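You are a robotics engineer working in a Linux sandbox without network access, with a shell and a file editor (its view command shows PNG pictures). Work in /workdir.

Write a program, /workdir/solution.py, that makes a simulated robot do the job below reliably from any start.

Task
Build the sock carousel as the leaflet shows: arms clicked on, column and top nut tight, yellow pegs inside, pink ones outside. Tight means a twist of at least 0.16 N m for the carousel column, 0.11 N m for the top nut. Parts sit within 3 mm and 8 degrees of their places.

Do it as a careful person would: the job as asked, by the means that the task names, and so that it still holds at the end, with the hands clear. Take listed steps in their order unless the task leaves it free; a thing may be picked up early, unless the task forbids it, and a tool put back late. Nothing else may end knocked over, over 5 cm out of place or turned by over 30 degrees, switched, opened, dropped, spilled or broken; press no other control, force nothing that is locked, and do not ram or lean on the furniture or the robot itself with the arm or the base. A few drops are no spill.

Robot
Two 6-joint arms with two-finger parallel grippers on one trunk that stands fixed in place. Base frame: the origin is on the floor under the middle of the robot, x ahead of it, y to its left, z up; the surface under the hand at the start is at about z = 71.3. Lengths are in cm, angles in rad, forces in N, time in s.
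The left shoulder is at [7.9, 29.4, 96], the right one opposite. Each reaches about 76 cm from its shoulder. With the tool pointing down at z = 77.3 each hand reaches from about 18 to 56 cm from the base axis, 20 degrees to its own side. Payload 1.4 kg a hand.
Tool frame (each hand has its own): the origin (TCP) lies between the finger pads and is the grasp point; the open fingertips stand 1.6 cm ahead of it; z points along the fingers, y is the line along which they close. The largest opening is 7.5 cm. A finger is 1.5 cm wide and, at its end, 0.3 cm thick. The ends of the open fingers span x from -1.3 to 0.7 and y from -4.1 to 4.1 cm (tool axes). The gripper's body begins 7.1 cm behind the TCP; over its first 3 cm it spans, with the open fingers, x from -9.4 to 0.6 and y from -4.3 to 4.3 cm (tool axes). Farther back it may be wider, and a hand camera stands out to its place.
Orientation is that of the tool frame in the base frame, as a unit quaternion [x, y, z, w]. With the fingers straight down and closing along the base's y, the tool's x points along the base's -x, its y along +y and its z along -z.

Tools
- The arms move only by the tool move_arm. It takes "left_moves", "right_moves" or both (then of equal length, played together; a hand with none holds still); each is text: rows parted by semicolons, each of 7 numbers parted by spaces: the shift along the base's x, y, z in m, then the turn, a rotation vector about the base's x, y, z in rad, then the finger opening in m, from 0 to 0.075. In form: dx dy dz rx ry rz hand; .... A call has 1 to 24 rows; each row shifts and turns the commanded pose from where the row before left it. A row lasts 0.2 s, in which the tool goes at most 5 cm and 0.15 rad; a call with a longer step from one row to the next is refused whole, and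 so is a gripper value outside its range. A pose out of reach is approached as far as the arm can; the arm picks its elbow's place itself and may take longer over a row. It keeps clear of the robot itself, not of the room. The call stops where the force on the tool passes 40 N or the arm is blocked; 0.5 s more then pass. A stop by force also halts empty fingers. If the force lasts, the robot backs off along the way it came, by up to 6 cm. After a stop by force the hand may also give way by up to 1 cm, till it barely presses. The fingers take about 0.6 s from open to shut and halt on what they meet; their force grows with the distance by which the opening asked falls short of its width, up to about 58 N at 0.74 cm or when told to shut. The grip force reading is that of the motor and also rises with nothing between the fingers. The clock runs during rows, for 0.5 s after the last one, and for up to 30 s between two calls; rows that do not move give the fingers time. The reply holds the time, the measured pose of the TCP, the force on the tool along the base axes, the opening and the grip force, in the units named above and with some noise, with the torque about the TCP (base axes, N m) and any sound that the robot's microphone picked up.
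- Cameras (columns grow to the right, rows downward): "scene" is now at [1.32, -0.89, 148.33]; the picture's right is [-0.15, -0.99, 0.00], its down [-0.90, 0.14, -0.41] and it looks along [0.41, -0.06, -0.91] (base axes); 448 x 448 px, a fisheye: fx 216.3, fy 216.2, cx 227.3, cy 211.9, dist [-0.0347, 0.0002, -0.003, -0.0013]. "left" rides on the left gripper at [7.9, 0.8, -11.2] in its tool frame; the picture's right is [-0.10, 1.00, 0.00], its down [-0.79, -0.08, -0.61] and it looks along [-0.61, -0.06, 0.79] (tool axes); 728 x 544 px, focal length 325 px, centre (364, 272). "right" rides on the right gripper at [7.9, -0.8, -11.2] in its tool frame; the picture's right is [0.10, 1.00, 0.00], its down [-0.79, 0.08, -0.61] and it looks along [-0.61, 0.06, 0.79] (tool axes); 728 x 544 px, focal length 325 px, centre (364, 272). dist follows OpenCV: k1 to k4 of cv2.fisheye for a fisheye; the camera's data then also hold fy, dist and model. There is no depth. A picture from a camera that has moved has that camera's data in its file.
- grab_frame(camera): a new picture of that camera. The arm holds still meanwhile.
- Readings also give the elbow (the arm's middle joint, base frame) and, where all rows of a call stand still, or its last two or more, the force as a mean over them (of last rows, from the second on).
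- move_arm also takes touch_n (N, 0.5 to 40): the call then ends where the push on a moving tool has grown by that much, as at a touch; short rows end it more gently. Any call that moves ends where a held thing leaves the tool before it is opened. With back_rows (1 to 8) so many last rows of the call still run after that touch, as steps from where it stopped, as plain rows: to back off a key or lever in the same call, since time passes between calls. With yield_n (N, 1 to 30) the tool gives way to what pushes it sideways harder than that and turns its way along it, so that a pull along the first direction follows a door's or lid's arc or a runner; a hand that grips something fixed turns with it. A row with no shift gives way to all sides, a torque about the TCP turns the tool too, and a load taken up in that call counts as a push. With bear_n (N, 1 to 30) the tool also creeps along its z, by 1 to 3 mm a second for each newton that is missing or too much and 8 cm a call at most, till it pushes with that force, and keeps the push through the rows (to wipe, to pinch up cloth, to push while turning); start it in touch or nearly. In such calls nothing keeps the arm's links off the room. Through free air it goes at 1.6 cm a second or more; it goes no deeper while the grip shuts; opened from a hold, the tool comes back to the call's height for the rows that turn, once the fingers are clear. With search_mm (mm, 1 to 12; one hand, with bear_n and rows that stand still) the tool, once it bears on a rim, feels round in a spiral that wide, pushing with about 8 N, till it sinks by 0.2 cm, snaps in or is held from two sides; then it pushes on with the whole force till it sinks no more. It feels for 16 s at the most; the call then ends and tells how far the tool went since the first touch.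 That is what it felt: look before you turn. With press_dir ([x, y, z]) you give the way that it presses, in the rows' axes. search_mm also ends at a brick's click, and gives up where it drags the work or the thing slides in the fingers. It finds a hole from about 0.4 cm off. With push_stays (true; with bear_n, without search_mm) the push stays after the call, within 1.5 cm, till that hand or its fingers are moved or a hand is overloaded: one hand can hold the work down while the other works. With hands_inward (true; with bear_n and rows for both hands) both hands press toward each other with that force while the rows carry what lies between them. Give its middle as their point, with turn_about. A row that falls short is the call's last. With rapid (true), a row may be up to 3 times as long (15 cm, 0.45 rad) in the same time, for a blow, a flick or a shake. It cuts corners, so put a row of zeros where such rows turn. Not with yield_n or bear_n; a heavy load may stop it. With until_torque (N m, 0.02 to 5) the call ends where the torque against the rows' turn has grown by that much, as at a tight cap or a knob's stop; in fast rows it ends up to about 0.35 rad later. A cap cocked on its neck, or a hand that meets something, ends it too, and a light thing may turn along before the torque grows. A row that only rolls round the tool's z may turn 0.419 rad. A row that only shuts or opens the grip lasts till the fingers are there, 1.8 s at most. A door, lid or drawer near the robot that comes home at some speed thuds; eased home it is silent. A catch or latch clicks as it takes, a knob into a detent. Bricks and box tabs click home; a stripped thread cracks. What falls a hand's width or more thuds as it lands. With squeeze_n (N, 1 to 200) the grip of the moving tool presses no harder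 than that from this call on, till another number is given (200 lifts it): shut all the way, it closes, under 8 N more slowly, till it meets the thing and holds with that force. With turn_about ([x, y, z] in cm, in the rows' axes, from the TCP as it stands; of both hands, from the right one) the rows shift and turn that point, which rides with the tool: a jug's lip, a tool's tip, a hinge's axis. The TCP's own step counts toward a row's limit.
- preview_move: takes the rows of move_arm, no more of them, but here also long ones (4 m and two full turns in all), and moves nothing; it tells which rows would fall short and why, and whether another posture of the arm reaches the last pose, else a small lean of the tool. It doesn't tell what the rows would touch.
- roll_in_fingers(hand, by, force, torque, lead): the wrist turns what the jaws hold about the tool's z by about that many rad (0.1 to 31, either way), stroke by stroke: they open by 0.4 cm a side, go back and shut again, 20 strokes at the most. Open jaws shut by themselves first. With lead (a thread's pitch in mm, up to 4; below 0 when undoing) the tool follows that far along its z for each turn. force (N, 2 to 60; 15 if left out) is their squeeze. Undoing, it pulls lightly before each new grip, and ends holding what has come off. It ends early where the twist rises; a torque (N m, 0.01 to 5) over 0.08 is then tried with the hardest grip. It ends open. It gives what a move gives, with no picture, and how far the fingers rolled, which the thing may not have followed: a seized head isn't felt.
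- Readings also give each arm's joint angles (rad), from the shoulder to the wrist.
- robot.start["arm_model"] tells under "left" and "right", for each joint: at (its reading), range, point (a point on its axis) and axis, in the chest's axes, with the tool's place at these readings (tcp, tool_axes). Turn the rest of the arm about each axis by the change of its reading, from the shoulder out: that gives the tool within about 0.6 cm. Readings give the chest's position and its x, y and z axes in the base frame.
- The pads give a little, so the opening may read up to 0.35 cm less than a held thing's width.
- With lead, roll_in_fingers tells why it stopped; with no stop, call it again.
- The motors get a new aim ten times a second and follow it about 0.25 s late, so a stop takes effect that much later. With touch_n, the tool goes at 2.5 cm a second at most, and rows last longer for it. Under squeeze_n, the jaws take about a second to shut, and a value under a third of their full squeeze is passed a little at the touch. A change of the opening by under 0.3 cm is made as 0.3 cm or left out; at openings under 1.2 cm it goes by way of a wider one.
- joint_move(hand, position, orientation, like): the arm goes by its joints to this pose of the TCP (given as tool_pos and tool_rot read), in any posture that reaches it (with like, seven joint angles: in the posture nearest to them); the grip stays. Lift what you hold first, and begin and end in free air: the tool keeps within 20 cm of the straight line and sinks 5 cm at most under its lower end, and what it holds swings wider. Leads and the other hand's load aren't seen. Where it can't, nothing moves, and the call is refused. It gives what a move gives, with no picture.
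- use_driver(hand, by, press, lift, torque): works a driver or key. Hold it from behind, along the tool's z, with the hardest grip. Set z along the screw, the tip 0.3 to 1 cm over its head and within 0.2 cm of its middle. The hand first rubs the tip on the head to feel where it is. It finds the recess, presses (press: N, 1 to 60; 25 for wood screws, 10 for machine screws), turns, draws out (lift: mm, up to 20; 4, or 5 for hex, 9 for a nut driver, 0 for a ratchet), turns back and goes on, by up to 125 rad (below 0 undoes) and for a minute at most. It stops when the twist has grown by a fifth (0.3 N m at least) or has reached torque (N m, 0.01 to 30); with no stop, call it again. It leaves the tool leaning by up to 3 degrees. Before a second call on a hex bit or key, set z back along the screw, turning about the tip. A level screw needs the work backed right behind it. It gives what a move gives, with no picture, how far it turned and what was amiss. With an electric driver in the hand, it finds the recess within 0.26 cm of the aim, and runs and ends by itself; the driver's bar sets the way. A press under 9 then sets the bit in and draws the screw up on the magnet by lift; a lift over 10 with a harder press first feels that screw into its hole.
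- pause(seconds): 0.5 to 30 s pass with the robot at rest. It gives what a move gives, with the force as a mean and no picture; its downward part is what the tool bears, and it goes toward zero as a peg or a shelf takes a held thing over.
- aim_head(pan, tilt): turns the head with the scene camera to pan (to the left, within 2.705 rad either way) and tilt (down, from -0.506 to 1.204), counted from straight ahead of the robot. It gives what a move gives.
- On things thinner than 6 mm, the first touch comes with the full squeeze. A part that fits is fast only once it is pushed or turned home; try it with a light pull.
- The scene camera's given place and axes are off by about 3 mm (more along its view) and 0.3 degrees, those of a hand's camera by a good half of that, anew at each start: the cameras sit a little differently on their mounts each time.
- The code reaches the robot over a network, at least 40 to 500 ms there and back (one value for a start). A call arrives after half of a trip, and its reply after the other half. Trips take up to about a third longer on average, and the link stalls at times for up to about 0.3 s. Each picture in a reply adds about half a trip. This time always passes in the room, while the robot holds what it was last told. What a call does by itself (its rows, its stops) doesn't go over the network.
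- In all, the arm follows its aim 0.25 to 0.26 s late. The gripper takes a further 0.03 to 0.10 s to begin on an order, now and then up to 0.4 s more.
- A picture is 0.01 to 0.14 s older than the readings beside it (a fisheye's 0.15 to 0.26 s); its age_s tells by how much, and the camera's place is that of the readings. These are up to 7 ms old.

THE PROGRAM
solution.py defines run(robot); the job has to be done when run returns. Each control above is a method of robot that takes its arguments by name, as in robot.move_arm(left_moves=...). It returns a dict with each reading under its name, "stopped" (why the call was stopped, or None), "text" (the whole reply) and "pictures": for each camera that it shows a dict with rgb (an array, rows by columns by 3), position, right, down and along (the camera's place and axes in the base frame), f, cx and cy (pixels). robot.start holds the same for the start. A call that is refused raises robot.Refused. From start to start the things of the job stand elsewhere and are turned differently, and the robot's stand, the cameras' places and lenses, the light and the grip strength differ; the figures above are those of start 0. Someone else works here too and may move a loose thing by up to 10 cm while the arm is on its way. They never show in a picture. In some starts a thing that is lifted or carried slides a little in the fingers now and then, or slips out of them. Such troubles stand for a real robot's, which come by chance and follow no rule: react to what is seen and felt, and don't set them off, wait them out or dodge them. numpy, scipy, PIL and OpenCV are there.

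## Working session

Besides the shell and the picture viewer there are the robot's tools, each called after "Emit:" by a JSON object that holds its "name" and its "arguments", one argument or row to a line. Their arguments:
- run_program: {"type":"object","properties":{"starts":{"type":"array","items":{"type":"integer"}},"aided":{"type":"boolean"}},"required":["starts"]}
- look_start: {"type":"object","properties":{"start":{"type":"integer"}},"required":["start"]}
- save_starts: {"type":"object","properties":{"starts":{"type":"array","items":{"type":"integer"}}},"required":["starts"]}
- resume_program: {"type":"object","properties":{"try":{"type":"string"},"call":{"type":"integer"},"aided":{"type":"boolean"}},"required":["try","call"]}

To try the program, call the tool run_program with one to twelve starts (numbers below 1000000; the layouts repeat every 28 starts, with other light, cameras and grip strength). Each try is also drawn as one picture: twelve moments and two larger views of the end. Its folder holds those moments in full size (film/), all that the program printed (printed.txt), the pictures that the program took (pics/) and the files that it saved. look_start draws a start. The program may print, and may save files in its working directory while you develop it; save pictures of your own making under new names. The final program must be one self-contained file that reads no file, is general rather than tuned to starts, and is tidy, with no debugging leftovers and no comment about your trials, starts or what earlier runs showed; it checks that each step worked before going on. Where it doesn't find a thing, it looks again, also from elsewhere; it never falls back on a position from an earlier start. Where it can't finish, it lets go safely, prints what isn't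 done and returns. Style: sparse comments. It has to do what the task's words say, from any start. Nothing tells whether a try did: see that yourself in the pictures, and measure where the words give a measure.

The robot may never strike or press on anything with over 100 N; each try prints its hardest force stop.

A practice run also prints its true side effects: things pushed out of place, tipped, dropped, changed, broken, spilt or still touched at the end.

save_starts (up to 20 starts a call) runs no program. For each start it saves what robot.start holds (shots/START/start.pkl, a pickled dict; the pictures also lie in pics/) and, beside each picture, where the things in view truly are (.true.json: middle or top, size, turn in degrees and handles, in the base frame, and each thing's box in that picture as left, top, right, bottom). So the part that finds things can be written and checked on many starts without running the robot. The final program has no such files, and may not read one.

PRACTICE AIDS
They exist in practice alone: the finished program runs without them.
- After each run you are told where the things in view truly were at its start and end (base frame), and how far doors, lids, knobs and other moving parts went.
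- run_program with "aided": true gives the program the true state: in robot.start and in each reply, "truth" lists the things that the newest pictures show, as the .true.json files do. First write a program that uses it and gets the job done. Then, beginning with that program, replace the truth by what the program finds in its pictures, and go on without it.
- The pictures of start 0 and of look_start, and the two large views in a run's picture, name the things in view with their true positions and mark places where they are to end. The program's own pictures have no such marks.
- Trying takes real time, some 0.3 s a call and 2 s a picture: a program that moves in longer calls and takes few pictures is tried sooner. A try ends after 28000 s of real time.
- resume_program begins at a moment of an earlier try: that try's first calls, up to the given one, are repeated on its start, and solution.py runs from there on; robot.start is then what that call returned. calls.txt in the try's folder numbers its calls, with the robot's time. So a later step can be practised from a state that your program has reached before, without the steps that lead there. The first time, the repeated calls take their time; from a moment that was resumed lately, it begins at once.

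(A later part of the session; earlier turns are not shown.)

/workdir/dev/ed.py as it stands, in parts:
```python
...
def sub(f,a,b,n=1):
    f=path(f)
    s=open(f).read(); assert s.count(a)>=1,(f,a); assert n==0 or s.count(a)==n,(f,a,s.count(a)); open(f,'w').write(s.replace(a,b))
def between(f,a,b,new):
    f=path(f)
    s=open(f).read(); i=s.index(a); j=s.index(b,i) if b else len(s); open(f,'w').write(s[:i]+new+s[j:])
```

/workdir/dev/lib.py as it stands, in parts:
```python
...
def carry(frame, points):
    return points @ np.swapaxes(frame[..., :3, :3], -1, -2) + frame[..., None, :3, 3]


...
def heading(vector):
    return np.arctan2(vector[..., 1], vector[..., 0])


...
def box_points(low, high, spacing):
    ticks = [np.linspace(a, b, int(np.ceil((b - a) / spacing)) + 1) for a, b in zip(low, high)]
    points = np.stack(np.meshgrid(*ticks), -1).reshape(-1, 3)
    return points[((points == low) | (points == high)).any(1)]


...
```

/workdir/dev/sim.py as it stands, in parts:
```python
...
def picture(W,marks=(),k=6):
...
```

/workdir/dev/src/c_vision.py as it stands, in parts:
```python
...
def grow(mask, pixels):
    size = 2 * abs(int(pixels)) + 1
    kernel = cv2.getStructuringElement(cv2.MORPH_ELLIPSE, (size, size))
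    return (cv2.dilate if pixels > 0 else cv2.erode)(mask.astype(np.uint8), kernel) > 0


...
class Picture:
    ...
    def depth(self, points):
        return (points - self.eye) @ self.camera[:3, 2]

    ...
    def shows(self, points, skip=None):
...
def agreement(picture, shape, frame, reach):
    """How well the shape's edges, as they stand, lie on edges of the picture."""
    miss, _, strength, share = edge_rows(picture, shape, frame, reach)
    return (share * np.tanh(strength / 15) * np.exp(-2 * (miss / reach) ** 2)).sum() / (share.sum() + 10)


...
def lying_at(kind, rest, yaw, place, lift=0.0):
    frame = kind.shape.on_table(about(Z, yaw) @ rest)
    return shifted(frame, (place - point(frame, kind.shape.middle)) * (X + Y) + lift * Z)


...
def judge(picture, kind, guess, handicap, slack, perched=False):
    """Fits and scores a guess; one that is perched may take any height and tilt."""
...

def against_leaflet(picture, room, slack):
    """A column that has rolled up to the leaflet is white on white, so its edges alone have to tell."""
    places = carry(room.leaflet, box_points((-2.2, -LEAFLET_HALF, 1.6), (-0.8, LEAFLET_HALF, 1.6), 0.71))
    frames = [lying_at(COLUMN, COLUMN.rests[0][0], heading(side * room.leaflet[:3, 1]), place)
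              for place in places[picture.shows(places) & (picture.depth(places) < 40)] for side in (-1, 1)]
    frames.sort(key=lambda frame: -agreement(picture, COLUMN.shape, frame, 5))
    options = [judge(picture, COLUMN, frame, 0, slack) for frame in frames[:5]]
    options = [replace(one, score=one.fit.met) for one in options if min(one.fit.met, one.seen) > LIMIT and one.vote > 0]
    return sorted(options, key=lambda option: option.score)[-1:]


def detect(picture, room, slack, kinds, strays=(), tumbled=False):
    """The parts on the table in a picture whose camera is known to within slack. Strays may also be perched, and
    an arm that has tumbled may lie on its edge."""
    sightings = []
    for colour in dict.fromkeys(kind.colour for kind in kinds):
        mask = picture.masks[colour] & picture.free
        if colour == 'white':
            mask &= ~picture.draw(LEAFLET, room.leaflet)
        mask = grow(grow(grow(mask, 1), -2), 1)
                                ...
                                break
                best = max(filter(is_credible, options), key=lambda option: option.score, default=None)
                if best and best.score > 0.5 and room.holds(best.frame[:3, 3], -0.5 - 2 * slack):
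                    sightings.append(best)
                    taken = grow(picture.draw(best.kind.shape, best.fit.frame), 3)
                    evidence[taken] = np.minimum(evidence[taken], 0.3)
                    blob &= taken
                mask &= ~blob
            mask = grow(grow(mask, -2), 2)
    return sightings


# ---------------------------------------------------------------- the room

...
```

```bash
cd /workdir; sed -n 420,760p dev/src/h_build.py
```

```text
            hand.land(tool)
        trace('set down', near(hand.robot, load.kind.name.split()[-1], target[:3, 3], 8))
        frame = shifted(target, (hand.here @ load.seat - target)[:3, 3] * (X + Y))
        falls = load.kind is ARM and frame[2, 2] < 0.9 and not ARM.on_edge(frame)
        if load.kind is ARM and self.upturned is not None:
            self.upturned = None if falls else frame[:3, 3]
        self.tumbled |= falls
        self.map.put(load.kind, fallen(frame) if falls else frame, 0.7)
        self.let_go(hand, -6 * hand.here[:3, 2] if falls or hand.here[2, 2] > -0.54 else 5 * Z)
        self.scan(hand)

    def aim_load(self, hand, index, turn, free=True):
        """Looks at the carousel, and at the load while that hangs free; gives the pose of the load's slot."""
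        hand.check_load()
        picture, kind = hand.look(), hand.load.kind
        if free and regard_load(hand, picture) < 0.45:
            raise Trouble('the %s is not held as it should be' % kind.name)
        held = hand.here @ hand.load.seat
        picture.cover(kind.shape, held, 0.1)
        slot = kind.like(self.carousel.sight(picture, kind, index, turn), held)
        debug(hand, picture, held, slot)
        return slot

    def line_up(self, hand, index, offset):
        """Brings the load's lip to just above the rim of its slot, offset from where that is seen; gives this rim."""
        kind, fitting = hand.load.kind, FITTINGS[hand.load.kind]
        for look in range(5):
            rim = shifted(self.aim_load(hand, index, 0.2 * (look == 0)), fitting.entry * Z + offset) @ pose(fitting.lip)
            tip = hand.load.seat @ pose(fitting.lip)
            over = (hand.here @ tip - rim)[:3, 3]
            if over[2] < -0.1 and length(over[:2]) < 0.35:
                return rim
            if not hand.reaches(shifted(rim, np.outer([1, fitting.rest - fitting.entry], Z)) @ inverse(tip)).all():
                raise Trouble('the %s is held too much askew' % kind.name)
            aim = tip, rim, 0.45, fitting.weights
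            miss = length(hand.miss(*aim)[0])
            trace('   miss', hand.miss(*aim)[0])
            if look and miss < 0.7 + 0.25 * look:
                break
            if miss > 4:
                hand.settle(shifted(rim, (1.1 if over[2] > 1.4 else 0.55) * Z) @ inverse(tip), 0.3, 2)
            if miss <= 4 or over[2] <= 1.4:
                hand.trim(*aim)
        if length(hand.miss(*aim)[0]) > 4:
            raise Trouble('the %s does not come in line' % kind.name)
        return rim

    def insert(self, hand, index):
        """Dips the load past the rim of its slot and takes it home; learns from each landing on the rim."""
        load, fitting = hand.load, FITTINGS[hand.load.kind]
        sight = unit(hand.here[:3] @ (load.seat @ pose(fitting.lip) - hand.lens())[:, 3])
        hunch = Hunch(sight, self.carousel.slot(load.kind, index)[:3, :2] @ fitting.weights[:2, :2])
        is_peg = load.kind in PEGS.values()
        for dips in range(10):
            error = hunch.best()
            rim, tip = self.line_up(hand, index, error), load.seat @ pose(fitting.lip)
            hand.dip(tip, (hand.here @ tip - rim)[2, 3] + (1.1 if is_peg else 0.85))
            trace('dip', (rim - hand.here @ tip)[2, 3], hand.force, near(hand.robot, load.kind.name.split()[-1], rim[:3, 3], 5))
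            slot, tip = self.aim_load(hand, index, 0.1, load.kind is COLUMN), load.seat @ pose(fitting.lip)
            seen = (hand.here @ tip - slot @ pose(fitting.lip))[:3, 3] - fitting.entry * Z
            trace('sunk', -seen[2], error, seen)
            sunk = min((error - seen)[2], (rim - hand.here @ tip)[2, 3])
            entered = sunk > (0.12 if is_peg else 0.3)
            if entered and self.take_home(hand, index, shifted(slot, error), sunk > 0.3 or dips > 2):
                return
            hunch.landed(error, seen)
            hand.dip(tip, min((hand.here @ tip - rim)[2, 3], 0) - 0.7)
        raise Trouble('the %s does not go in' % load.kind.name)

    def take_home(self, hand, index, slot, sure):
        """Brings a load that seems to have entered down to its seat; tells whether it went."""
        kind, fitting = hand.load.kind, FITTINGS[hand.load.kind]
        tool = shifted(slot, fitting.rest * Z) @ inverse(hand.load.seat)
        if kind in PEGS.values():
            return self.press(hand, tool, sure) < PEG_NECK - 1.5
        if kind is not ARM:
            return hand.land(tool) < max(fitting.entry - fitting.rest - 0.55, 0.3)
        left = (self.square(hand, index, slot) - hand.here @ hand.load.seat) @ [*fitting.lip, 1]
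        if not self.click(hand, shifted(hand.here, left[2] * Z)):
            if self.tumbled or self.doubt > 2:
                # an arm looks the same from both faces, but it clicks only the right way up
                self.upturned = hand.here[:3, 3]
                hand.failures.pop()
            raise Trouble('the arm does not click')
        self.carousel.skews[index] = skew_of(hand.here @ hand.load.seat, self.aim_load(hand, index, 0.1, False))
        trace('skew', self.carousel.skews * 57.3)
        return True

    def square(self, hand, index, slot):
        """Turns an arm on its pin until it points straight out, since it stays as it clicks on."""
        tip = hand.load.seat @ pose(FITTINGS[ARM].lip)
        for count in range(7):
            turn = np.r_[0, 0, 0, gap(slot, hand.here @ tip)[3:5], -skew_of(hand.here @ hand.load.seat, slot)]
            trace('square', turn * 57.3, hand.force)
            if abs(turn[5]) < 0.025 + 0.004 * count:
                break
            hand.trim(tip, nudge(hand.here @ tip, turn), 0, SQUARE, tries=2)
            slot = self.aim_load(hand, index, 0.1, False)
        return slot

    @staticmethod
    def click(hand, tool):
        """Presses harder and harder until the snap is heard."""
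        joints = np.tile(hand.joints_for(tool), (2, 1))
        for push in (6, 12, 17, 22, 27, 32):
            if 'snap' in hand.heard or not hand.follow(joints, push):
                break
            trace('push', push, hand.force, hand.heard)
        hand.relax()
        return 'snap' in hand.heard

    def press(self, hand, tool, sure=True):
        """Pushes a peg down through its tight hole, little harder than it needs and slanting toward the foot."""
        way, push = 0.02 * (self.carousel.frame - tool)[:3, 3] * (X + Y) - Z, 6
        for _ in range(16):
            before = (hand.here - tool)[2, 3]
            hand.slide(shifted(tool, max(before - 1, -1) * Z), 0.5, push=push, way=way)
            after = (hand.here - tool)[2, 3]
            trace('press', push, after, hand.force, near(hand.robot, 'peg', tool[:3, 3], 2), tr(hand.robot, 'column'))
            if before - after < 0.25:
                if after < 0.05 * (push - 6) or push > (16 if sure or after < PEG_NECK - 1.5 else 8):
                    break
                push += 3
        hand.relax()
        return after

    def mount(self, move):
        hand, kind, index = move.hand, move.part.kind, move.index
        self.travel(hand, hand.joints_for(shifted(move.target, FITTINGS[kind].hover * Z) @ inverse(hand.load.seat)))
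        hand.heard = ''
        hand.failures.append(hand.joints_for(move.target @ move.grip.frames[0]))
        self.insert(hand, index)
        hand.failures.pop()
        trace('seated', hand.force, near(hand.robot, kind.name.split()[-1], move.target[:3, 3], 3))
        self.let_go(hand, 4.5 * Z)
        self.carousel.add(kind, index)
        self.check(hand, PI / 4 if kind is HUB else 0.4)

    def check(self, hand=None, turn=0.4):
        """Makes sure that the unchecked parts sit home, looking again from elsewhere where a picture leaves doubt."""
        carousel = self.carousel
        heights = {entry: [] for entry in carousel.unchecked}
        for left in reversed(range(6 + len(heights) // 2)):
            hand = hand or self.face_carousel(carousel.unchecked)
            picture = hand.look()
            foot = carousel.locate(picture, turn)
            debug(hand, picture)
            hand = None
            for kind, index in list(carousel.unchecked):
                limit = 0.2 + (FITTINGS[kind].rest + 0.3) * (kind in THREADS and kind not in self.tight)
                height, seen = carousel.inspect(picture, foot, kind, index), heights[kind, index]
                seen += [height] * (not np.isnan(height))
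                if height < limit:
                    carousel.unchecked.remove((kind, index))
                elif len(seen) > 1 and min(seen[-2:]) == np.inf:
                    carousel.unchecked.remove((kind, index))
                    carousel.remove(kind, index)
                    self.tight.discard(kind)
                    raise Trouble('the %s has not stayed in its place' % kind.name)
                elif len(seen) > (left > 2) and max(seen[-2:]) < np.inf:
                    self.push_home(kind, index, seen[-1])
                    seen.clear()
                    break
            if not carousel.unchecked:
                break
        trace('unseen', len(carousel.unchecked))
        self.unseen, carousel.unchecked = [kind.name for kind, _ in carousel.unchecked], []

    def face_carousel(self, entries):
        """Takes a hand to where its camera sees these parts from the side."""
        spots = np.array([point(self.carousel.slot(kind, index), kind.shape.middle + Z) for kind, index in entries])
        marks, options = np.vstack([spots, carry(self.carousel.frame, np.outer([FOOT_TOP, HUB_SEAT], Z))]), []
        for hand in self.hands:
            joints, shows = self.viewpoints(hand, marks, np.ones(len(marks)), 400)
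            sights = spots.mean(0) - hand.camera(joints, 0.0, hand.errors)[:, :3, 3]
            scores = shows.sum(1) - 0.1 * length(sights) - 2 * np.abs(unit(sights)[:, 2] + 0.65)
            options += [(score, hand, stop) for score, stop in zip(scores, joints)]
        _, hand, joints = max(options, key=lambda option: option[0] + 0.7 * self.random.random())
        self.travel(hand, joints)
        return hand

    def push_home(self, kind, index, height):
        """Deals with a part that stands proud."""
        if kind in THREADS:
            self.tight.discard(kind)
        elif kind in PEGS.values():
            self.reseat(kind, index, height)
        else:
            self.poke(kind, index, height)

    def reseat(self, kind, index, height):
        """Takes a peg by its head, which sets it straight, and presses it home."""
        carousel, grips = self.carousel, PEG_GRIPS[PEG_GRIPS.widths < 1.5].leaning(0, 40)
        for may_spin in (True, True, False):
            carousel.filled.remove((kind, index))
            move = min(self.endings(kind, [index], grips, may_spin), key=lambda end: end.cost, default=None)
            carousel.filled.append((kind, index))
            if not move:
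                raise Trouble('no hand can press the %s home' % kind.name)
            if not move.spin:
                break
            self.turn_hub(move.spin)
        hand, grip, opening = move.hand, move.grip.frames[0], move.grip.widths[0] + 1.7
        self.travel(hand, hand.joints_for(shifted(move.target, (height + 2.5) * Z) @ grip), opening)
        tool = kind.like(self.aim_at(hand, kind, index, 0.2), move.target) @ grip
        hand.settle(shifted(tool, (height + 1.7) * Z), 0.2, 3)
        hand.settle(shifted(tool, height * Z), 0.15, 2)
        hand.stay(1, 0, squeeze_n=200)
        self.press(hand, shifted(hand.here, -(height + 0.25) * Z))
        hand.stay(2, opening)
        hand.lift(4.5)

    def poke(self, kind, index, height):
        """Presses the hub or an arm with the shut fingertips."""
        top = pose((1.0, 0, HUB_TOP) if kind is HUB else (PIN_HOLE + 1.2, 0, ARM_TOP))
        spots = shifted(self.carousel.slot(kind, index) @ top, (height + 1.2) * Z) @ about(Z, yaws(24, 2 * PI))
        heights, options = self.heights(), []
        for hand in self.hands:
            costs, frames = self.access(hand, spots, TOUCHES, heights, False)
            options += zip(costs + 4 * TOUCHES.costs, [hand] * len(costs), frames @ TOUCHES.frames)
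        cost, hand, tool = min(options, key=lambda option: option[0])
        if not np.isfinite(cost):
            raise Trouble('no hand can press the %s home' % kind.name)
        self.travel(hand, hand.joints_for(shifted(tool, 3 * Z)), 0.0)
        tool = shifted(tool, (self.aim_at(hand, kind, index, 0.2) @ top - spots[0])[:3, 3])
        hand.settle(shifted(tool, (height + 0.8) * Z), 0.15, 3)
        hand.heard = ''
        (self.click if kind is ARM else self.press)(hand, tool)
        hand.lift(4)

    def screw(self, kind):
        """Turns the part down stroke by stroke, and tightens it once it stops."""
        carousel, thread, opening = self.carousel, THREADS[kind], GRIPS[kind].widths[0] + 2.7
        hand = min(self.hands, key=lambda other: length(other.shoulder[:3, 3] - carousel.frame[:3, 3]))
        knob = FITTINGS[kind].slots[0] @ pose(thread.knob * Z)
        facing = heading(carousel.frame[:3, 3] - hand.shoulder[:3, 3])

        def come_over():
            above = tool_pose(point(carousel.frame @ knob, 5 * Z), facing, 0, -SWEEP)
            self.travel(hand, hand.joints_for(above), opening)
            picture = hand.look()
            tool = tool_pose((carousel.locate(picture, PI / 4) @ knob)[:3, 3], facing)
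            debug(hand, picture)
            hand.settle(shifted(tool, 2.5 * Z) @ about(Z, -SWEEP), 0.2, 2)
            return tool
        tool = come_over()
        for _ in range(thread.strokes + 10):
            if self.stroke(hand, shifted(tool, (0.15 + 0.1 * self.doubt + carousel.proud) * Z), opening, kind):
                carousel.update(max(0, carousel.proud - FITTINGS[kind].rest / thread.strokes))
                continue
            hand.lift(4)
            tool = come_over()
            if self.tighten(hand, tool, opening, thread.twist):
                self.tight.add(kind)
                carousel.update()
                self.draw_out(hand, opening)
                hand.lift(5)
                carousel.locate(hand.look(), PI / 4)
                return
        raise Trouble('the %s does not get tight' % kind.name)

    def way_out(self):
        """A free way for a carousel that stands so near the trunk that its outer pegs would touch that."""
        ways = (ELBOW_ROOM - self.carousel.frame[0, 3]) * (X + np.outer([0, -0.25, 0.25, -0.5, 0.5], Y))
        rim = carry(self.carousel.frame, ring(6.6, 0.2, 90))
        swept = rim + np.linspace(0.2, 1, 9)[:, None, None, None] * ways[:, None]
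        heights = Heights(self.ground, [(part.kind.shape, part.frame) for part in self.map.parts])
        free = (heights.clearance(swept) >= 0.3).all(0) & self.room.holds(self.carousel.frame[:3, 3] + ways, 6)
        return ways[free.argmax()] if free.any() and ways[0, 0] > 0.5 else None

    def draw_out(self, hand, opening):
        """Lifts the carousel a little by the part just tightened and sets it down at the end of its way out."""
        way = self.way_out()
        trace('way out', way)
        if way is None:
            return
        hand.stay(1, 0, squeeze_n=200)
        start = hand.here
        for weight in (7, 10, 13):
            hand.slide(shifted(start, Z), 0.3, push=weight, way=Z)
            trace('raised', weight, gap(hand.here, start), hand.force, tr(hand.robot, 'column', 'foot'))
            if (hand.here - start)[2, 3] > 0.7:
                hand.slide(shifted(start, way + Z), 0.5, push=weight, way=Z)
                break
        trace('drawn', gap(hand.here, start), hand.force, tr(hand.robot, 'column', 'foot'))
        way = (hand.here - start)[:3, 3] * (X + Y)
        for share in (1, 0.5, 0):
            hand.slide(shifted(start, way), 0.2, push=share * weight, way=Z)
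            trace('lowered', gap(hand.here, start), hand.force, hand.heard, tr(hand.robot, 'column', 'foot'))
        hand.relax()
        self.carousel.frame = shifted(self.carousel.frame, way)
        hand.stay(2, opening)
        trace('left', gap(hand.here, start), hand.force, tr(hand.robot, 'column', 'foot'))

    def stroke(self, hand, tool, opening, kind):
        """Half a turn with a light grip; tells whether the part ran freely. At full stretch the pads swivel on it."""
        def turning(rolls):
            swivels = pose(0.8 * Z) @ about(Y, -0.015 * np.arange(12)) @ pose(-0.8 * Z)
            joints = hand.joints_for(tool @ about(Z, rolls)[:, None] @ swivels)
            return joints[np.arange(len(rolls)), np.minimum(hand.leeway(joints * [1, 1, 1, 1, 1, 0]), 0.1).argmax(1)]
        hand.slide(tool @ about(Z, -SWEEP))
        if (hand.here - tool)[2, 3] < -0.2:
            hand.settle(tool @ about(Z, -SWEEP), 0.2, 1)
        hand.stay(1, 0, squeeze_n=22)
        if abs(hand.width - GRIPS[kind].widths[0]) > 0.6:
            hand.stay(1, opening)
            self.carousel.unchecked = [(kind, 0)]
            raise Trouble('there is nothing to turn')
        rolls = np.linspace(-SWEEP, SWEEP, 15)[1:]
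        free = hand.follow(turning(rolls), 2, rapid=True, until_torque=0.11) and hand.torque[2] < 0.2
        trace('stroke', free, hand.joints[5], hand.torque, hand.force, hand.width, (hand.here - tool)[:3, 3], (hand.reply['stopped'] or '')[:70],
              tr(hand.robot, kind.name.split()[-1])[-1:])
        hand.stay(1, opening)
        if free:
            hand.follow(turning(rolls[::-1] - 0.25), rapid=True)
        return free

    @staticmethod
    def tighten(hand, tool, opening, twist):
        """Winds the wrist up slowly with a firm grip, holding the part down; tells whether it bore the twist."""
        start = tool @ about(Z, -SWEEP)
        hand.slide(start)
        hand.settle(start, 0.2, 2)
        hand.stay(1, 0, squeeze_n=200)
        start, tight = hand.here, False
        for roll in np.arange(0, 0.5, 0.015):
            hand.follow(hand.joints_for(start @ about(Z, [roll, roll])), 8)
            trace('tighten', roll, hand.joints[5], hand.torque, hand.force, tr(hand.robot, 'column', 'nut', 'foot'), hand.heard)
            tight = hand.torque[2] > twist
            if tight or roll > 0.15 and hand.torque[2] < 0.17:
                break
        hand.follow(np.tile(hand.joints, (2, 1)) - 0.01 * np.eye(6)[5])
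        hand.stay(2, opening)
        return tight

    def add(self, kind):
        if not self.search(kind, 1, 12):
            # one that seemed to have come off may be in its place after all
            if kind in self.carousel.missed:
                for index in self.carousel.free(kind):
                    self.carousel.add(kind, index)
```

```bash
cd /workdir; sed -n 760,990p dev/src/h_build.py; cat dev/final_main.py
```

```text
                    self.carousel.add(kind, index)
            raise Trouble('the %s is not to be seen' % kind.name)
        move = (not self.carousel.count(ARM) and self.rescue()) or self.choose(kind)
        for again in (True, True, False):
            if move.spin:
                trace('spin', move.spin)
                self.turn_hub(move.spin)
                move = self.choose(kind, again)
        self.carry_out(move)

    def carry_out(self, move):
        trace('move', move.part.kind.name, move.cost, move.hand.name, move.grip.leans, move.grip.costs, move.grip.widths, move.index, move.part.middle)
        if not move.grip.widths[0]:
            return self.drag(move)
        self.pick(move)
        if move.index is None:
            self.set_down(move.hand, move.hand.load.move.target)
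        else:
            self.mount(move)

    def put_back(self, hand):
        """Sets the load down where that is easiest, be it where it came from."""
        load, heights, options = hand.load, self.heights(), []
        stages = list(self.stages(load.kind, load.move.source, heights))
        for frame in [load.move.source] * (not load.move.part.perched) + list(self.random.permutation(stages)[:80]):
            cost, target = self.access(hand, variants(load.kind, frame), load.move.grip, heights, False)
            if np.isfinite(cost[0]) and heights.clearance(carry(frame, cloud(load.kind.shape, 0.8)) + 0.2 * Z) >= 0.3:
                options.append((2 * cost[0] + 0.2 * self.remoteness(frame[:3, 3]) - 2 * frame[2, 2], target[0]))
        if not options:
            raise Trouble('no room to put the %s down' % load.kind.name)
        self.set_down(hand, min(options, key=lambda option: option[0])[1])

    def recover(self):
        """Empties the hands, lifts them clear and takes stock."""
        for hand in self.hands:
            kind, low = hand.load and hand.load.kind, self.heights().clearance(carry(hand.here, hand.points())) < 2
            if kind and not hand.holds():
                self.tumbled |= kind is ARM
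                hand.stay(2, max(hand.width, hand.load.width) + 1.2)
                hand.load = None
            if low:
                hand.lift(4, 0.8)
            if hand.load:
                self.put_back(hand)
            elif kind or low:
                self.scan(hand)
            if kind:
                self.search(kind, self.loose(kind), 5)
        if self.carousel and self.carousel.lost:
            self.park(self.hands)
            self.carousel.frame = snap(self.overview(), FOOT, self.carousel.frame, 13)
            self.carousel.lost = False

    def attempt(self, step, *arguments):
        """Tries a step until it goes through."""
        for count in range(14):
            self.doubt = min(count, 6)
            try:
                if count:
                    self.recover()
                return step(*arguments)
            except (Trouble, ValueError, self.robot.Refused) as trouble:
                print('Trying again:', trouble)
                trace('TROUBLE', trouble, traceback.format_exc() if isinstance(trouble, ValueError) else '')
        raise Trouble('too many setbacks')

    def look_round(self):
        self.take_in(self.overview(), 0.3)
        for hand in self.hands:
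            self.survey(hand, 8)
        for kind in KINDS[:-1]:
            self.search(kind, kind.count, 4)
        if not self.map.sure(FOOT):
            raise Trouble('the foot is not to be seen')
        foot = self.map.sure(FOOT)[0]
        self.map.parts.remove(foot)
        self.carousel = Carousel(foot.middle)

    def next_step(self):
        """Does the next thing that the leaflet asks for; tells whether all is built and checked."""
        if not self.carousel:
            return self.look_round()
        if self.carousel.unchecked:
            return self.check()
        for kind in FITTINGS:
            if self.loose(kind):
                return self.add(kind)
            if kind in THREADS and kind not in self.tight:
                return self.screw(kind)
        self.carousel.unchecked = [entry for entry in self.carousel.filled if entry[0] in (NUT, *PEGS.values())]
        self.check()
        return len(self.tight) == len(THREADS)

    def build(self):
        for _ in range(70):
            if self.attempt(self.next_step):
                return self.park(self.hands)
            checkpoint(self)
        raise Trouble('it takes too many steps')

    def give_up(self):
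        """Puts down what is held, draws the hands back and tells what is left to do."""
        for step in (self.recover, lambda: self.park(self.hands)):
            with suppress(Trouble, ValueError, self.robot.Refused):
                step()
        left = ['%s (%d)' % (kind.name, self.loose(kind)) for kind in FITTINGS if self.loose(kind)]
        left += ['tightening the ' + kind.name for kind in THREADS if kind not in self.tight]
        return ', '.join(left) or 'the last check'

    def endings(self, kind, free, grips, may_spin):
        """For each hand and grip, the best way to hold a part at one of the free slots, be it with the hub spun."""
        carousel, fitting, best = self.carousel, FITTINGS[kind], {}
        spun, rise = carousel.spun, max(4, fitting.hover + 0.4)
        for angle in wrap(yaws(12, 2 * PI)) if may_spin and kind in ON_HUB and carousel.count(ARM) else [0.0]:
            carousel.spun = about(Z, angle + heading(spun[:3, 0]))
            heights, fee = self.heights(), (SPIN + 0.2 * abs(angle)) * bool(angle)
            goals = np.array([variants(kind, shifted(carousel.slot(kind, index), fitting.rest * Z)) for index in free])
            for hand in self.hands:
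                costs, targets = self.access(hand, goals.reshape(-1, 4, 4), grips, heights, False, rise)
                costs += grips.costs + fee + self.doubt * self.random.random(len(costs))
                for k in np.flatnonzero(np.isfinite(costs)):
                    index = free[length(goals[:, 0, :3, 3] - targets[k][:3, 3]).argmin()]
                    if (hand, k) not in best or costs[k] < best[hand, k].cost:
                        best[hand, k] = Move(costs[k], None, hand, grips[[k]], None, targets[k], index, angle)
        carousel.spun = spun
        return list(best.values())

    def topplings(self, part):
        """For each hand and grip, the best way to hold an arm on the table so that it falls over."""
        heights, ends = self.heights(part), []
        flat = lying_at(ARM, UPRIGHT, heading(part.frame[:3, 0]), part.middle)
        poses, grips = (TIPPED, EDGE_GRIPS) if ARM.on_edge(part.frame) else (LEANING, END_GRIPS)
        frames = (np.array([flat, *self.stages(ARM, flat, heights)])[:, None] @ poses).reshape(-1, 4, 4)
        for hand, height in product(self.hands, (0, 1.2)):
            costs, targets = self.access(hand, shifted(frames, height * Z), grips, heights, False)
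            ends += [Move(costs[k] + 6 * height, None, hand, grips[[k]], None, targets[k])
                     for k in np.flatnonzero(np.isfinite(costs))]
        return ends

    def choose(self, kind, may_spin=True):
        """The next move toward fitting a part of this kind: straight, else by a new grip, else by clearing room."""
        parts = self.map.sure(kind)[:self.loose(kind)]
        if kind is ARM and self.upturned is not None:
            parts = [min(parts, key=lambda part: length(part.middle - self.upturned))]
            ends = self.topplings(parts[0])
        elif all(kind.on_edge(part.frame) for part in parts):
            parts, ends = parts[:1], self.topplings(parts[0])
        else:
            ends = self.endings(kind, self.carousel.free(kind), GRIPS[kind], may_spin)
        if not ends:
            raise Trouble('no hand can put the %s in its place' % kind.name)
        parts = {part: self.heights(part) for part in parts}
        options = (move for part in parts for move in self.direct(part, ends, parts[part]))
        moves = list(islice((move for move in sorted(options, key=lambda option: option.cost)
                             if any(self.direct(move.part, [move], self.heights(move.part, spin=move.spin)))), 1))
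        if cheapest(moves) > DETOUR + 2.5 + self.doubt:
            for part, heights in parts.items():
                def onward(frame):
                    moved = replace(part, frame=frame)
                    costs = [cheapest(self.direct(moved, ends, heights)), FAR + self.remoteness(moved.middle)]
                    if kind in PEGS.values() and not moved.upright:
                        costs += [12 + self.pick_costs(hand, moved, RAISING, heights)[0].min() for hand in self.hands]
                    return min(costs)
                moves += self.detours(part, onward)
                if cheapest(moves) > 9:
                    moves += self.shifts(part, onward)
        for part in parts:
            if cheapest(moves) >= FAR:
                moves += self.clearings(part) + (self.uncoverings(part) if may_spin else [])
        if not moves:
            for part in parts:
                part.looks = 0
            raise Trouble('no hand can take hold of the %s' % kind.name)
        return min(moves, key=lambda move: move.cost)

    def uncoverings(self, part):
        """Turns of the hub that let a hand get at a part under its arms."""
        def effort(spin):
            return self.grip_cost(part, self.heights(part, spin=spin))
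        if length(part.middle - self.carousel.frame[:3, 3]) > 24 or effort(0) < FAR:
            return []
        spins = wrap(yaws(24, 2 * PI))
        efforts = np.array([effort(spin) for spin in spins])
        costs = SPIN + 0.5 * np.abs(spins) + efforts + 0.1 * (np.roll(efforts, 1) + np.roll(efforts, -1))
        return [Move(cost, part, None, None, None, None, spin=spin) for cost, spin in zip(costs, spins) if cost < FAR]

    def rescue(self):
        """A move for a part that the finished carousel would shut in, if there is one."""
        for part in self.map.parts:
            if part.kind in (NUT, *ON_HUB) and length(part.middle - self.carousel.frame[:3, 3]) < 24:
                outlook = self.outlook(part)
                moves = self.detours(part, outlook) if outlook(part.frame) > 4 else []
                if cheapest(moves) < FAR:
                    return min(moves, key=lambda move: move.cost)
        return None

    def turn_hub(self, angle):
        """Leads an arm round between the open fingers, by as much of angle as a hand can."""
        carousel, heights, options = self.carousel, self.heights(), []
        surroundings = Heights(self.ground)
        turns = carousel.turned(np.linspace(0, angle, 13))
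        for hand, (kind, index) in product(self.hands, carousel.filled):
            if kind is ARM:
                frame = carousel.slot(ARM, index)
                costs = self.access(hand, frame[None], STRADDLES, heights, False)[0] + STRADDLES.costs
                for cost, grip in zip(costs, STRADDLES.frames):
                    joints = hand.joints_for(shifted(turns[:, None] @ frame @ grip, np.outer([0, 4], Z)))
                    steps = np.cumprod(surroundings.arm_clearance(hand, joints, hand_points(3.5)).min(1) >= 1).sum()
                    options.append((cost - 0.5 * steps, steps, hand, index, grip))
        cost, steps, hand, index, grip = min(options, key=lambda option: option[0])
        if not np.isfinite(cost) or steps < 3:
            raise Trouble('no hand can turn the hub')
        self.travel(hand, hand.joints_for(shifted(carousel.slot(ARM, index) @ grip, 4 * Z)), 3.5)
        tool = self.aim_at(hand, ARM, index, 0.2) @ grip
        hand.settle(shifted(tool, 2.5 * Z), 0.3, 2)
        hand.slide(tool)
        angle *= (steps - 1) / 12
        joints = hand.joints_for(carousel.turned(np.linspace(0, angle, int(abs(angle) / 0.1) + 2)) @ tool)
        hand.follow(joints[np.cumprod(hand.leeway(joints) > -0.02) > 0])
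        carousel.spun = about(Z, angle) @ carousel.spun
        hand.lift(4)
        self.aim_at(hand, ARM, index, 0.4)

    def aim_at(self, hand, kind, index, turn):
        picture = hand.look()
        slot = self.carousel.sight(picture, kind, index, turn)
        debug(hand, picture)
        return slot


def run(robot):
    builder = None
    try:
        builder = Builder(robot)
        builder.build()
    except (Trouble, ValueError, robot.Refused) as trouble:
        print('Stopped: %s. Not done: %s.' % (trouble, builder.give_up() if builder else 'everything'))
    else:
        print('Not seen to sit home: %s.' % ', '.join(builder.unseen) if builder.unseen else 'The carousel is built.')
```

```bash
cd /workdir; cat dev/src/f_hand.py
```

```text
# ---------------------------------------------------------------- moving a hand

FRICTION = np.array([0.0075, 0.019, 0.011, 0.0095, 0.0125, 0.0125])
STIFFNESS = np.array([70, 70, 60, 10, 10, 10])
PLAY = np.array([0.003, 0.003, 0.002, 0.002, 0.003, 0.003])
SCATTER = np.array([0.0018, 0.004, 0.0035, 0.003, 0.002, 0.0015])
SHOULDER = np.eye(6)[1]
JOINT_SETS = np.array(list(np.ndindex((2,) * 6)))[1:]


def jacobian(joints):
    """How each joint moves the tool, in cm and rad."""
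    frames = chain(joints)
    axes = np.stack([frame[..., :3, :3] @ axis for frame, axis in zip(frames, AXES)], -2)
    arms = np.stack([frames[-1][..., :3, 3] - frame[..., :3, 3] for frame in frames[:-1]], -2)
    return np.swapaxes(np.concatenate([np.cross(axes, arms), axes], -1), -1, -2)


def bend(joints, force):
    """The lead with which the soft joints make the tool press with this force."""
    return np.asarray(force) / 100 @ jacobian(joints)[..., :3, :] / STIFFNESS


@dataclass
class Load:
    """A part in the fingers; seat is its pose in the tool frame, taken is that pose as of the pick or the last slip."""
    kind: Kind
    seat: np.ndarray
    taken: np.ndarray
    width: float
    move: Move

    @property
    def points(self):
        return carry(self.seat, cloud(self.kind.shape, 0.8))


class Hand(Linkage):
    """One arm in motion. Its joints stop short of their aim, so the aim runs ahead by a lead for each direction."""

    def __init__(self, robot, name):
        super().__init__(name, robot.start)
        self.robot, self.told, self.anchored, self.heard = robot, WIDE, False, ''
        self.reading, self.gears = np.zeros(6), np.zeros(6)
        self.load, self.last_held, self.failures = None, np.full(3, -100.0), []
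        self.note(robot.start)
        self.aim = self.reading
        self.leads = self.usual_leads = np.array([-FRICTION, FRICTION])

    def note(self, reply):
        self.reply = reply
        self.heard += str(reply.get('heard') or '')
        self.read(self.from_reading(reply[self.name + '_joint angles']), read_pose(reply, self.name))
        self.width = reply[self.name + '_gripper_width']
        self.force = np.array(reply.get(self.name + '_mean force', reply[self.name + '_wrist_force']))
        self.torque = np.array(reply[self.name + '_torque'])
        if self.load:
            self.last_held = self.here[:3, 3]

    def read(self, joints, tool):
        """Joins the rounded readings of the joints and of the tool, and follows the play in the gears."""
        scale = np.array([1 / 0.006] * 3 + [1 / 0.0006] * 3)
        rows = np.vstack([jacobian(joints) * scale[:, None], np.eye(6) / 0.0006])
        joints = joints + np.linalg.lstsq(rows, np.r_[gap(tool, self.read_tool(joints)) * scale, np.zeros(6)], None)[0]
        self.gears, self.reading = (self.gears + (joints - self.reading) / PLAY).clip(-1, 1), joints

    @property
    def joints(self):
        return self.reading + self.errors[24:] * self.gears

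    @property
    def here(self):
        return self.tool(self.joints)

    def look(self):
        shot = self.robot.grab_frame(camera=self.name)['pictures'][self.name]
        self.read(self.reading, camera_pose(shot) @ inverse(self.mount))
        return self.develop(shot)

    def develop(self, shot):
        camera = self.here @ self.lens()
        grey = shot['rgb'][470:530, 280:460].reshape(-1, 3).mean(0)
        picture = Picture(shot['rgb'], camera, shot['f'], (shot['cx'] - 0.5, shot['cy'] - 0.5), grey)
        picture.view = View(self, self.reading, self.gears, camera)
        picture.cover_hand(self.here, self.width)
        return picture

    def send(self, aims, opening=None, **options):
        """Plays the aims as rows; tells whether all of them ran."""
        if np.isnan(aims).any():
            raise Trouble('the %s hand does not reach so far' % self.name)
        self.told = self.told if opening is None else min(opening, WIDE)
        while len(aims):
            stops = np.vstack([self.aim, aims])
            tools = self.read_tool(stops)
            steps = gap(tools[1:], tools[:-1]) / (3 if options.get('rapid') else 1)
            counts = np.maximum(length(steps[:, :3]) / 4.5, length(steps[:, 3:]) / 0.14).astype(int) + 2
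            aims = np.vstack([np.linspace(a, b, count)[1:] for a, b, count in zip(stops, stops[1:], counts)])
            batch, aims = np.vstack([self.aim, aims[:24]]), aims[24:]
            tools = self.read_tool(batch)
            rows = gap(tools[1:], tools[:-1]) * [0.01, 0.01, 0.01, 1, 1, 1]
            text = '; '.join(' '.join('%.6f' % value for value in (*row, self.told / 100)) for row in rows)
            self.aim = batch[-1]
            self.note(self.robot.move_arm(**{self.name + '_moves': text}, **options))
            if self.reply['stopped']:
                self.aim, self.anchored = self.reading, False
                return False
            if 'out of reach' in self.reply['text']:
                self.anchor()
        return True

    def lead_along(self, path, slack=0.0015):
        aims, aim, at = [], self.joints + (self.aim - self.joints).clip(*self.leads), self.joints
        for stop in path:
            moves = np.abs(stop - at) > slack
            aim = np.where(moves, stop + np.where(stop > at, self.leads[1], self.leads[0]), aim)
            at = np.where(moves, stop, at)
            aims.append(aim)
        return np.array(aims)

    def follow(self, path, push=0.0, opening=None, way=-Z, **options):
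        """Takes the tool along a path of joints, pressing along way with push; the fingers move first."""
        aims = np.clip(self.lead_along(path) + bend(path, push * way), self.low, self.high)
        if opening is not None and abs(min(opening, WIDE) - self.told) > 0.05:
            aims = np.vstack([self.aim, aims])
        return self.send(aims, opening, **options)

    def paced(self, start, end, pace):
        tools = self.read_tool(np.linspace(start, end, 9))
        steps = gap(tools[1:], tools[:-1])
        count = 8 * max(length(steps[:, :3]).max() / pace, length(steps[:, 3:]).max() / (0.03 * pace + 0.005))
        return np.linspace(start, end, int(count) + 2)[1:]

    def swing(self, *stops, pace=4.0, **options):
        stops = [self.joints, *stops]
        return self.follow(np.vstack([self.paced(a, b, pace) for a, b in zip(stops, stops[1:])]), **options)

    def line(self, target, pace):
        """Joints that take the tool straight toward target, as far as the arm reaches."""
        start = self.tool(self.joints)
        step = gap(target, start)
        count = int(max(length(step[:3]) / pace, length(step[3:]) / 0.12)) + 1
        path = self.joints_for(nudge(start, np.outer(np.arange(count + 1) / count, step)))
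        path = path[np.cumprod(self.leeway(path) > -0.02) > 0]
        return path[1:] if len(path) > 1 else self.joints[None]

    def slide(self, target, pace=1.5, **options):
        return self.follow(self.line(target, pace), **options)

    def lift(self, height, pace=1.5):
        """Straight up as far as the arm reaches, and the rest by the shoulder."""
        path = self.line(shifted(self.here, height * Z), pace)
        rest = (height + (self.here - self.tool(path[-1]))[2, 3]) / self.slopes(UPRIGHT)[2, 1]
        self.follow(np.vstack([path, self.paced(path[-1], path[-1] + rest * SHOULDER, pace)]))

    def stay(self, rows, opening=None, **options):
        return self.send(np.tile(self.aim, (rows, 1)), opening, **options)

    def relax(self):
        """Takes the strain off the joints, so that nothing springs when the fingers open."""
        self.send(np.tile(self.joints + self.leads.mean(0), (2, 1)))

    def step_to(self, goal, least=0.0015):
        """A short step in free air, from which the leads are learnt. No aim stays where its joint is about to slip."""
        start, goal = self.joints, goal.clip(self.low + FRICTION, self.high - FRICTION)
        aims = self.lead_along(np.vstack([self.paced(start, goal, 0.8), goal, goal]), least)
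        rest = goal + (aims[-1] - goal).clip(*(self.leads + np.outer([0.4, -0.4], FRICTION)))
        if not self.send(np.vstack([aims, rest]).clip(self.low, self.high)):
            raise Trouble('the %s hand has met something' % self.name)
        if 'out of reach' not in self.reply['text']:
            sent, moved = (np.outer([-1, 1], end - start) > least for end in (goal, self.joints))
            leads = self.leads + 0.6 * (goal - self.joints).clip(-0.01, 0.01) * sent
            self.leads = leads.clip(np.outer([-1.4, 0.6], FRICTION) - 0.007, np.outer([-0.6, 1.4], FRICTION) + 0.007)
            self.usual_leads = self.usual_leads + 0.12 * (self.leads - self.usual_leads) * (sent & moved)

    def settle(self, target, within=0.1, tries=4):
        goal = self.line(target, 2.0)[-1]
        for _ in range(tries):
            miss = gap(self.tool(goal), self.here)
            if length(miss[:3]) + 4 * length(miss[3:]) > within + 0.02:
                self.step_to(goal)

    def slopes(self, tip):
        """How each joint moves a frame that rides on the tool."""
        return lever(self.here[:3, :3] @ tip[:3, 3]) @ both(self.base(self.errors)[:3, :3]) @ jacobian(self.joints)

    def miss(self, tip, rim, hover, weights):
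        """How far tip is from hovering over rim so that the shoulder alone lowers it in, weighted along rim's axes."""
        way = self.slopes(tip)[:3, 1] / self.slopes(tip)[2, 1]
        weight = weights @ both(rim[:3, :3]).T
        weight[:, 2] -= weight[:, :2] @ way[:2] * bool(hover)
        return weight @ gap(shifted(rim, hover * way), self.here @ tip), weight @ self.slopes(tip)

    def trim(self, *aim, tries=4):
        """Takes out the miss with those joints that do it most exactly."""
        for _ in range(tries):
            miss, slopes = self.miss(*aim)
            if length(miss) < 0.8:
                break
            steps = np.linalg.pinv(slopes * JOINT_SETS[:, None]) @ miss
            left = ((steps @ slopes.T - miss) ** 2).sum(1) + JOINT_SETS @ (length(slopes.T) * SCATTER) ** 2
            self.step_to(self.joints + steps[left.argmin()], 1e-4)

    def dip(self, tip, depth):
        """Lowers tip by the shoulder alone."""
        self.follow(self.joints - np.outer([0.5, 1, 1], depth / self.slopes(tip)[2, 1] * SHOULDER))

    def land(self, target):
        """Lowers the tool step by step until the load bears on something; gives its height over target."""
        for height in np.arange((self.here - target)[2, 3] - 0.3, -1.3, -0.3):
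            before = self.here
            self.slide(shifted(target, height * Z))
            trace('   land', height, (self.here - target)[2, 3], self.force)
            if (before - self.here)[2, 3] < 0.12 and (self.here - target)[2, 3] > height + 0.35 * (height > 0.1):
                break
        self.relax()
        return (self.here - target)[2, 3]

    def points(self):
        return hand_points(self.width, self.load.points) if self.load else hand_points(self.width)

    def holds(self):
        return bool(self.load) and -0.5 < self.width - self.load.width < 0.35

    def check_load(self):
        if not self.holds():
            raise Trouble('the %s is not held properly' % self.load.kind.name)

    def anchor(self):
        """Makes the aim known again after the robot has moved it by itself."""
        tool = self.read_tool(self.reading)
        self.aim, self.anchored = self.reading, False
        with suppress(self.robot.Refused):
            self.note(self.robot.joint_move(hand=self.name, position=list(tool[:3, 3]),
                                            orientation=list(Rotation.from_matrix(tool[:3, :3]).as_quat()),
                                            like=list(self.to_reading(self.aim))))
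            self.anchored = True
```

```bash
cd /workdir; cat > /tmp/e.py <<'EOF'
from ed import *
between('c_vision', 'def against_leaflet', 'def detect(', '''def against_leaflet(picture, room, slack):
    """A column that has rolled up to the leaflet is white on white, so its edges alone have to tell."""
    places = carry(room.leaflet, box_points((-2.2, -LEAFLET_HALF, 1.6), (-0.8, LEAFLET_HALF, 1.6), 0.71))
    frames = [lying_at(COLUMN, COLUMN.rests[0][0], heading(side * room.leaflet[:3, 1]), place)
              for place in places[picture.shows(places) & (picture.depth(places) < 40)] for side in (-1, 1)]
    frames.sort(key=lambda frame: -agreement(picture, COLUMN.shape, frame, 5))
    options = [judge(picture, COLUMN, frame, 0, slack) for frame in frames[:5]]
    options = [replace(one, score=one.fit.met) for one in options if min(one.fit.met, one.seen) > 0.72 and one.vote > 0]
    return sorted(options, key=lambda option: option.score)[-1:]


''')
sub('c_vision', '''            mask = grow(grow(mask, -2), 2)
    return sightings
''', '''            mask = grow(grow(mask, -2), 2)
    if COLUMN in strays and all(sighting.kind is not COLUMN for sighting in sightings):
        sightings += against_leaflet(picture, room, slack)
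    return sightings
''')
EOF
dev/py /tmp/e.py; cat dev/src/d_arm.py | sed -n 130,323p
```

```text
    def overlaps(self, other):
        stacked = BLOCK in (self.kind, other.kind) or self.perched or other.perched
        if stacked and self.kind.colour != other.kind.colour:
            return False
        outlines = [cv2.convexHull(np.float32(carry(p.frame, p.kind.shape.corners)[:, :2])) for p in (self, other)]
        return cv2.intersectConvexConvex(*outlines)[0] > 0.3 * min(map(cv2.contourArea, outlines))


@dataclass
class View:
    """What one picture told: (part, its pose seen from the camera, the information on that) for each part."""
    arm: Linkage
    joints: np.ndarray
    gears: np.ndarray
    camera: np.ndarray
    notes: list = field(default_factory=list)


def measurement(picture, sighting, part):
    axes, result = both(picture.camera[:3, :3]), sighting.fit
    spread = np.linalg.inv(result.information + stiffness([3, 3, 3, 0.6, 0.6, 0.6]))
    frame = part.kind.like(nudge(result.frame, spread @ result.pull), part.frame)
    floor = np.diag(np.square([0.02, 0.02, 0.004 * picture.depth(part.middle), 0.01, 0.01, 0.01]))
    return part, inverse(picture.camera) @ frame, np.linalg.inv(axes.T @ spread @ axes + floor)


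class Map:
    """The loose things on the table. Seeing them from many postures also reveals the arms' errors."""

    def __init__(self, room, arms):
        self.room, self.arms, self.parts, self.views, self.clock = room, arms, [], [], 0

    def of(self, kind):
        return [part for part in self.parts if part.kind is kind]

    def sure(self, kind):
        return [part for part in self.of(kind) if part.looks and part.merit > 0.5]

    def put(self, kind, frame, merit, old=None):
        self.parts = [part for part in self.parts if part is not old] + [Part(kind, frame, merit, looks=1, rest=frame)]

    def prune(self, loose):
        """Drops doubles, and doubtful parts beyond the number of their kind that is loose."""
        ranked, self.parts = sorted(self.parts, key=lambda part: -part.merit), []
        for part in ranked:
            spare = len(self.sure(part.kind)) >= loose(part.kind) and part.merit < 0.7
            if not spare and not any(part.overlaps(other) for other in self.parts):
                self.parts.append(part)

    def common_shift(self, sightings, slack):
        offers = [(part.middle - point(s.frame, s.kind.shape.middle), k)
                  for k, s in enumerate(sightings) for part in self.of(s.kind)]
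        offers = [(shift * (X + Y), k) for shift, k in offers if length(shift) < max(5 * slack, 2)]

        def support(shift):
            near = [(k, length(other - shift)) for other, k in offers]
            return sum(max(np.exp(-d * d / 2) for j, d in near if j == k) for k in {k for k, _ in near})
        return max([np.zeros(3)] + [shift for shift, _ in offers], key=lambda s: support(s) - 0.1 * length(s))

    def absorb(self, picture, sightings, slack):
        self.clock += 1
        shift, news = self.common_shift(sightings, slack), []
        for sighting in sightings:
            frame, kind = shifted(sighting.frame, shift), sighting.kind
            middle = point(frame, kind.shape.middle)
            depth, sight = picture.depth(middle), unit(middle - picture.eye)
            merit = sighting.score * min(1, sighting.seen + 0.1) * min(1, 25 / depth, abs(sight[2]) / 0.45) ** 0.5
            if kind is COLUMN and self.outvoted(frame, sighting.vote, slack + 0.02 * depth):
                continue
            same = [part for part in self.of(kind)
                    if part.seen_at < self.clock and self.agrees(part, frame, slack + 0.02 * depth, sight)]
            sighting.part = min(same, key=lambda other: length(other.middle - middle), default=None)
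            if sighting.part:
                sighting.part.merit, sighting.part.seen_at = max(sighting.part.merit, merit), self.clock
                sighting.part.votes += sighting.vote
                if sighting.score > 0.8 and slack < 0.5 and picture.view.arm and not sighting.perched:
                    sighting.part.rest, sighting.part.perched = kind.like(frame, sighting.part.frame), False
            else:
                news.append((sighting, Part(kind, frame, merit, self.clock, rest=frame, votes=sighting.vote,
                                            perched=sighting.perched)))
        if slack <= 0.5:
            self.parts = [part for part in self.parts if part.seen_at == self.clock
                          or not self.is_gone(picture, replace(part, frame=shifted(part.frame, -shift)))]
        for sighting, part in news:
            rivals = [other for other in self.parts if self.clash(picture, part, other, slack)]
            sure = sighting.score > 0.75 and sighting.seen > 0.8 and part.merit > 0.6 and part.kind is not BLOCK
            if all(other.seen_at < self.clock and (sure or part.merit > 0.9 * other.merit) for other in rivals):
                self.parts = [other for other in self.parts if other not in rivals] + [part]
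                sighting.part = part
        for sighting in sightings:
            if sighting.part:
                sighting.part.looks += picture.view.arm is not None
                if sighting.score > 0.65 and (picture.view.arm is not None or sighting.kind not in PEGS.values()):
                    picture.view.notes.append(measurement(picture, sighting, sighting.part))
        if picture.view.notes:
            self.views.append(picture.view)

    def outvoted(self, frame, vote, slack):
        """Whether a column is known to lie the other way round; if this vote tips the scale, that one is dropped."""
        for part in self.of(COLUMN):
            if self.agrees(part, frame @ END_FOR_END, slack):
                part.votes, part.seen_at = part.votes - vote, self.clock
                if part.votes >= 0:
                    return True
                self.parts.remove(part)
        return False

    def clash(self, picture, new, old, slack):
        """Whether the two would stand in each other's place, or are drawn from the same patch of the picture."""
        if length(new.middle - old.middle) > new.kind.shape.radius + old.kind.shape.radius + 3:
            return False
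        if new.overlaps(old):
            return True
        if new.kind.colour != old.kind.colour or old.seen_at == self.clock:
            return False
        a, b = (picture.draw(part.kind.shape, part.frame) for part in (new, old))
        return (a & b).sum() > 0.4 * min(a.sum(), b.sum()) or length(new.middle - old.middle) < 1.2 + 0.7 * slack

    @staticmethod
    def agrees(part, frame, slack, sight=np.zeros(3)):
        kind = part.kind
        step = gap(kind.like(frame, part.frame), part.frame)
        step[:3] -= 0.75 * (step[:3] @ sight) * sight
        return (length(step[3:]) < 0.15 + 0.5 / kind.shape.radius
                and length(step[:3]) < 0.2 + 1.2 * slack + (part.looks < 2))

    @staticmethod
    def is_gone(picture, part):
        shape = part.kind.shape
        if not 2 + shape.radius < picture.depth(part.middle) < 45:
            return False
        body = picture.draw(shape, part.frame)
        shown = body & picture.free
        return (shown.sum() > max(60, 0.4 * body.sum()) and picture.masks['table'][shown].mean() > 0.6
                and picture.masks[part.kind.colour][shown].mean() < 0.3)

    def adjust(self, rounds=3):
        """Least squares over the arms' errors and the parts' poses, with each camera's own jitter folded in."""
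        parts = list({note[0]: None for view in self.views for note in view.notes})
        size = len(ERROR_SPREAD)
        slots = {arm: size * k + np.arange(size) for k, arm in enumerate(self.arms)}
        slots.update({part: size * len(self.arms) + 6 * k + np.arange(6) for k, part in enumerate(parts)})
        total = size * len(self.arms) + 6 * len(parts)
        for _ in range(rounds):
            normal, pull = np.zeros((total, total)), np.zeros(total)

            def add(index, rows, weight, miss):
                normal[np.ix_(index, index)] += rows.T @ weight @ rows
                pull[index] -= rows.T @ weight @ miss
            for arm in self.arms:
                add(slots[arm], np.eye(size), np.diag(ERROR_SPREAD ** -2.0), arm.errors - USUAL_ERRORS)
            for part in parts:
                give = 50 if part.perched else 1 if part.upright else 5
                add(slots[part], np.eye(6), stiffness([30, 30, 0.02 * give, 0.005 * give, 0.005 * give, 3]),
                    gap(part.frame, part.rest))
            for view, camera, slopes in self.cameras():
                count = len(view.notes)
                frames = np.array([note[0].frame for note in view.notes])
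                miss = gap(inverse(camera) @ frames, np.array([note[1] for note in view.notes])).ravel()
                axes = both(camera[:3, :3]).T
                by_camera = -(axes @ lever(frames[:, :3, 3] - camera[:3, 3])).reshape(-1, 6)
                jitter = stiffness([0.06] * 3 + [0.0025] * 3 if view.arm else [0.4, 0.4, 0.7] + [0.006] * 3)
                trust = np.ones(count)
                for _ in range(3):
                    weight = np.zeros((count, 6, count, 6))
                    for k, note in enumerate(view.notes):
                        weight[k, :, k] = trust[k] * note[2]
                    weight = weight.reshape(6 * count, -1)
                    gain = np.linalg.solve(jitter + by_camera.T @ weight @ by_camera, by_camera.T @ weight)
                    rest = (miss - by_camera @ gain @ miss).reshape(-1, 6)
                    trust = np.array([1 / (1 + r @ note[2] @ r / 15) for r, note in zip(rest, view.notes)])
                rows, index = np.kron(np.eye(count), axes), np.concatenate([slots[note[0]] for note in view.notes])
                if view.arm:
                    rows, index = np.c_[rows, by_camera @ slopes], np.r_[index, slots[view.arm]]
                add(index, rows, weight - weight @ by_camera @ gain, miss)
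            step = np.linalg.solve(normal, pull)
            for arm in self.arms:
                arm.errors = arm.errors + step[slots[arm]]
            for part in parts:
                part.frame = nudge(part.frame, step[slots[part]])

    def cameras(self):
        for arm in [None] + self.arms:
            views = [view for view in self.views if view.arm is arm]
            if arm is None:
                yield from ((view, view.camera, None) for view in views)
            elif views:
                trials = arm.errors + np.vstack([np.zeros(len(ERROR_SPREAD)), 1e-5 * np.eye(len(ERROR_SPREAD))])
                joints, gears = (np.array([[getattr(view, key)] for view in views]) for key in ('joints', 'gears'))
                cameras = arm.camera(joints, gears, trials)
                slopes = np.swapaxes(gap(cameras[:, 1:], cameras[:, :1]), 1, 2) / 1e-5
                yield from zip(views, cameras[:, 0], slopes)
```

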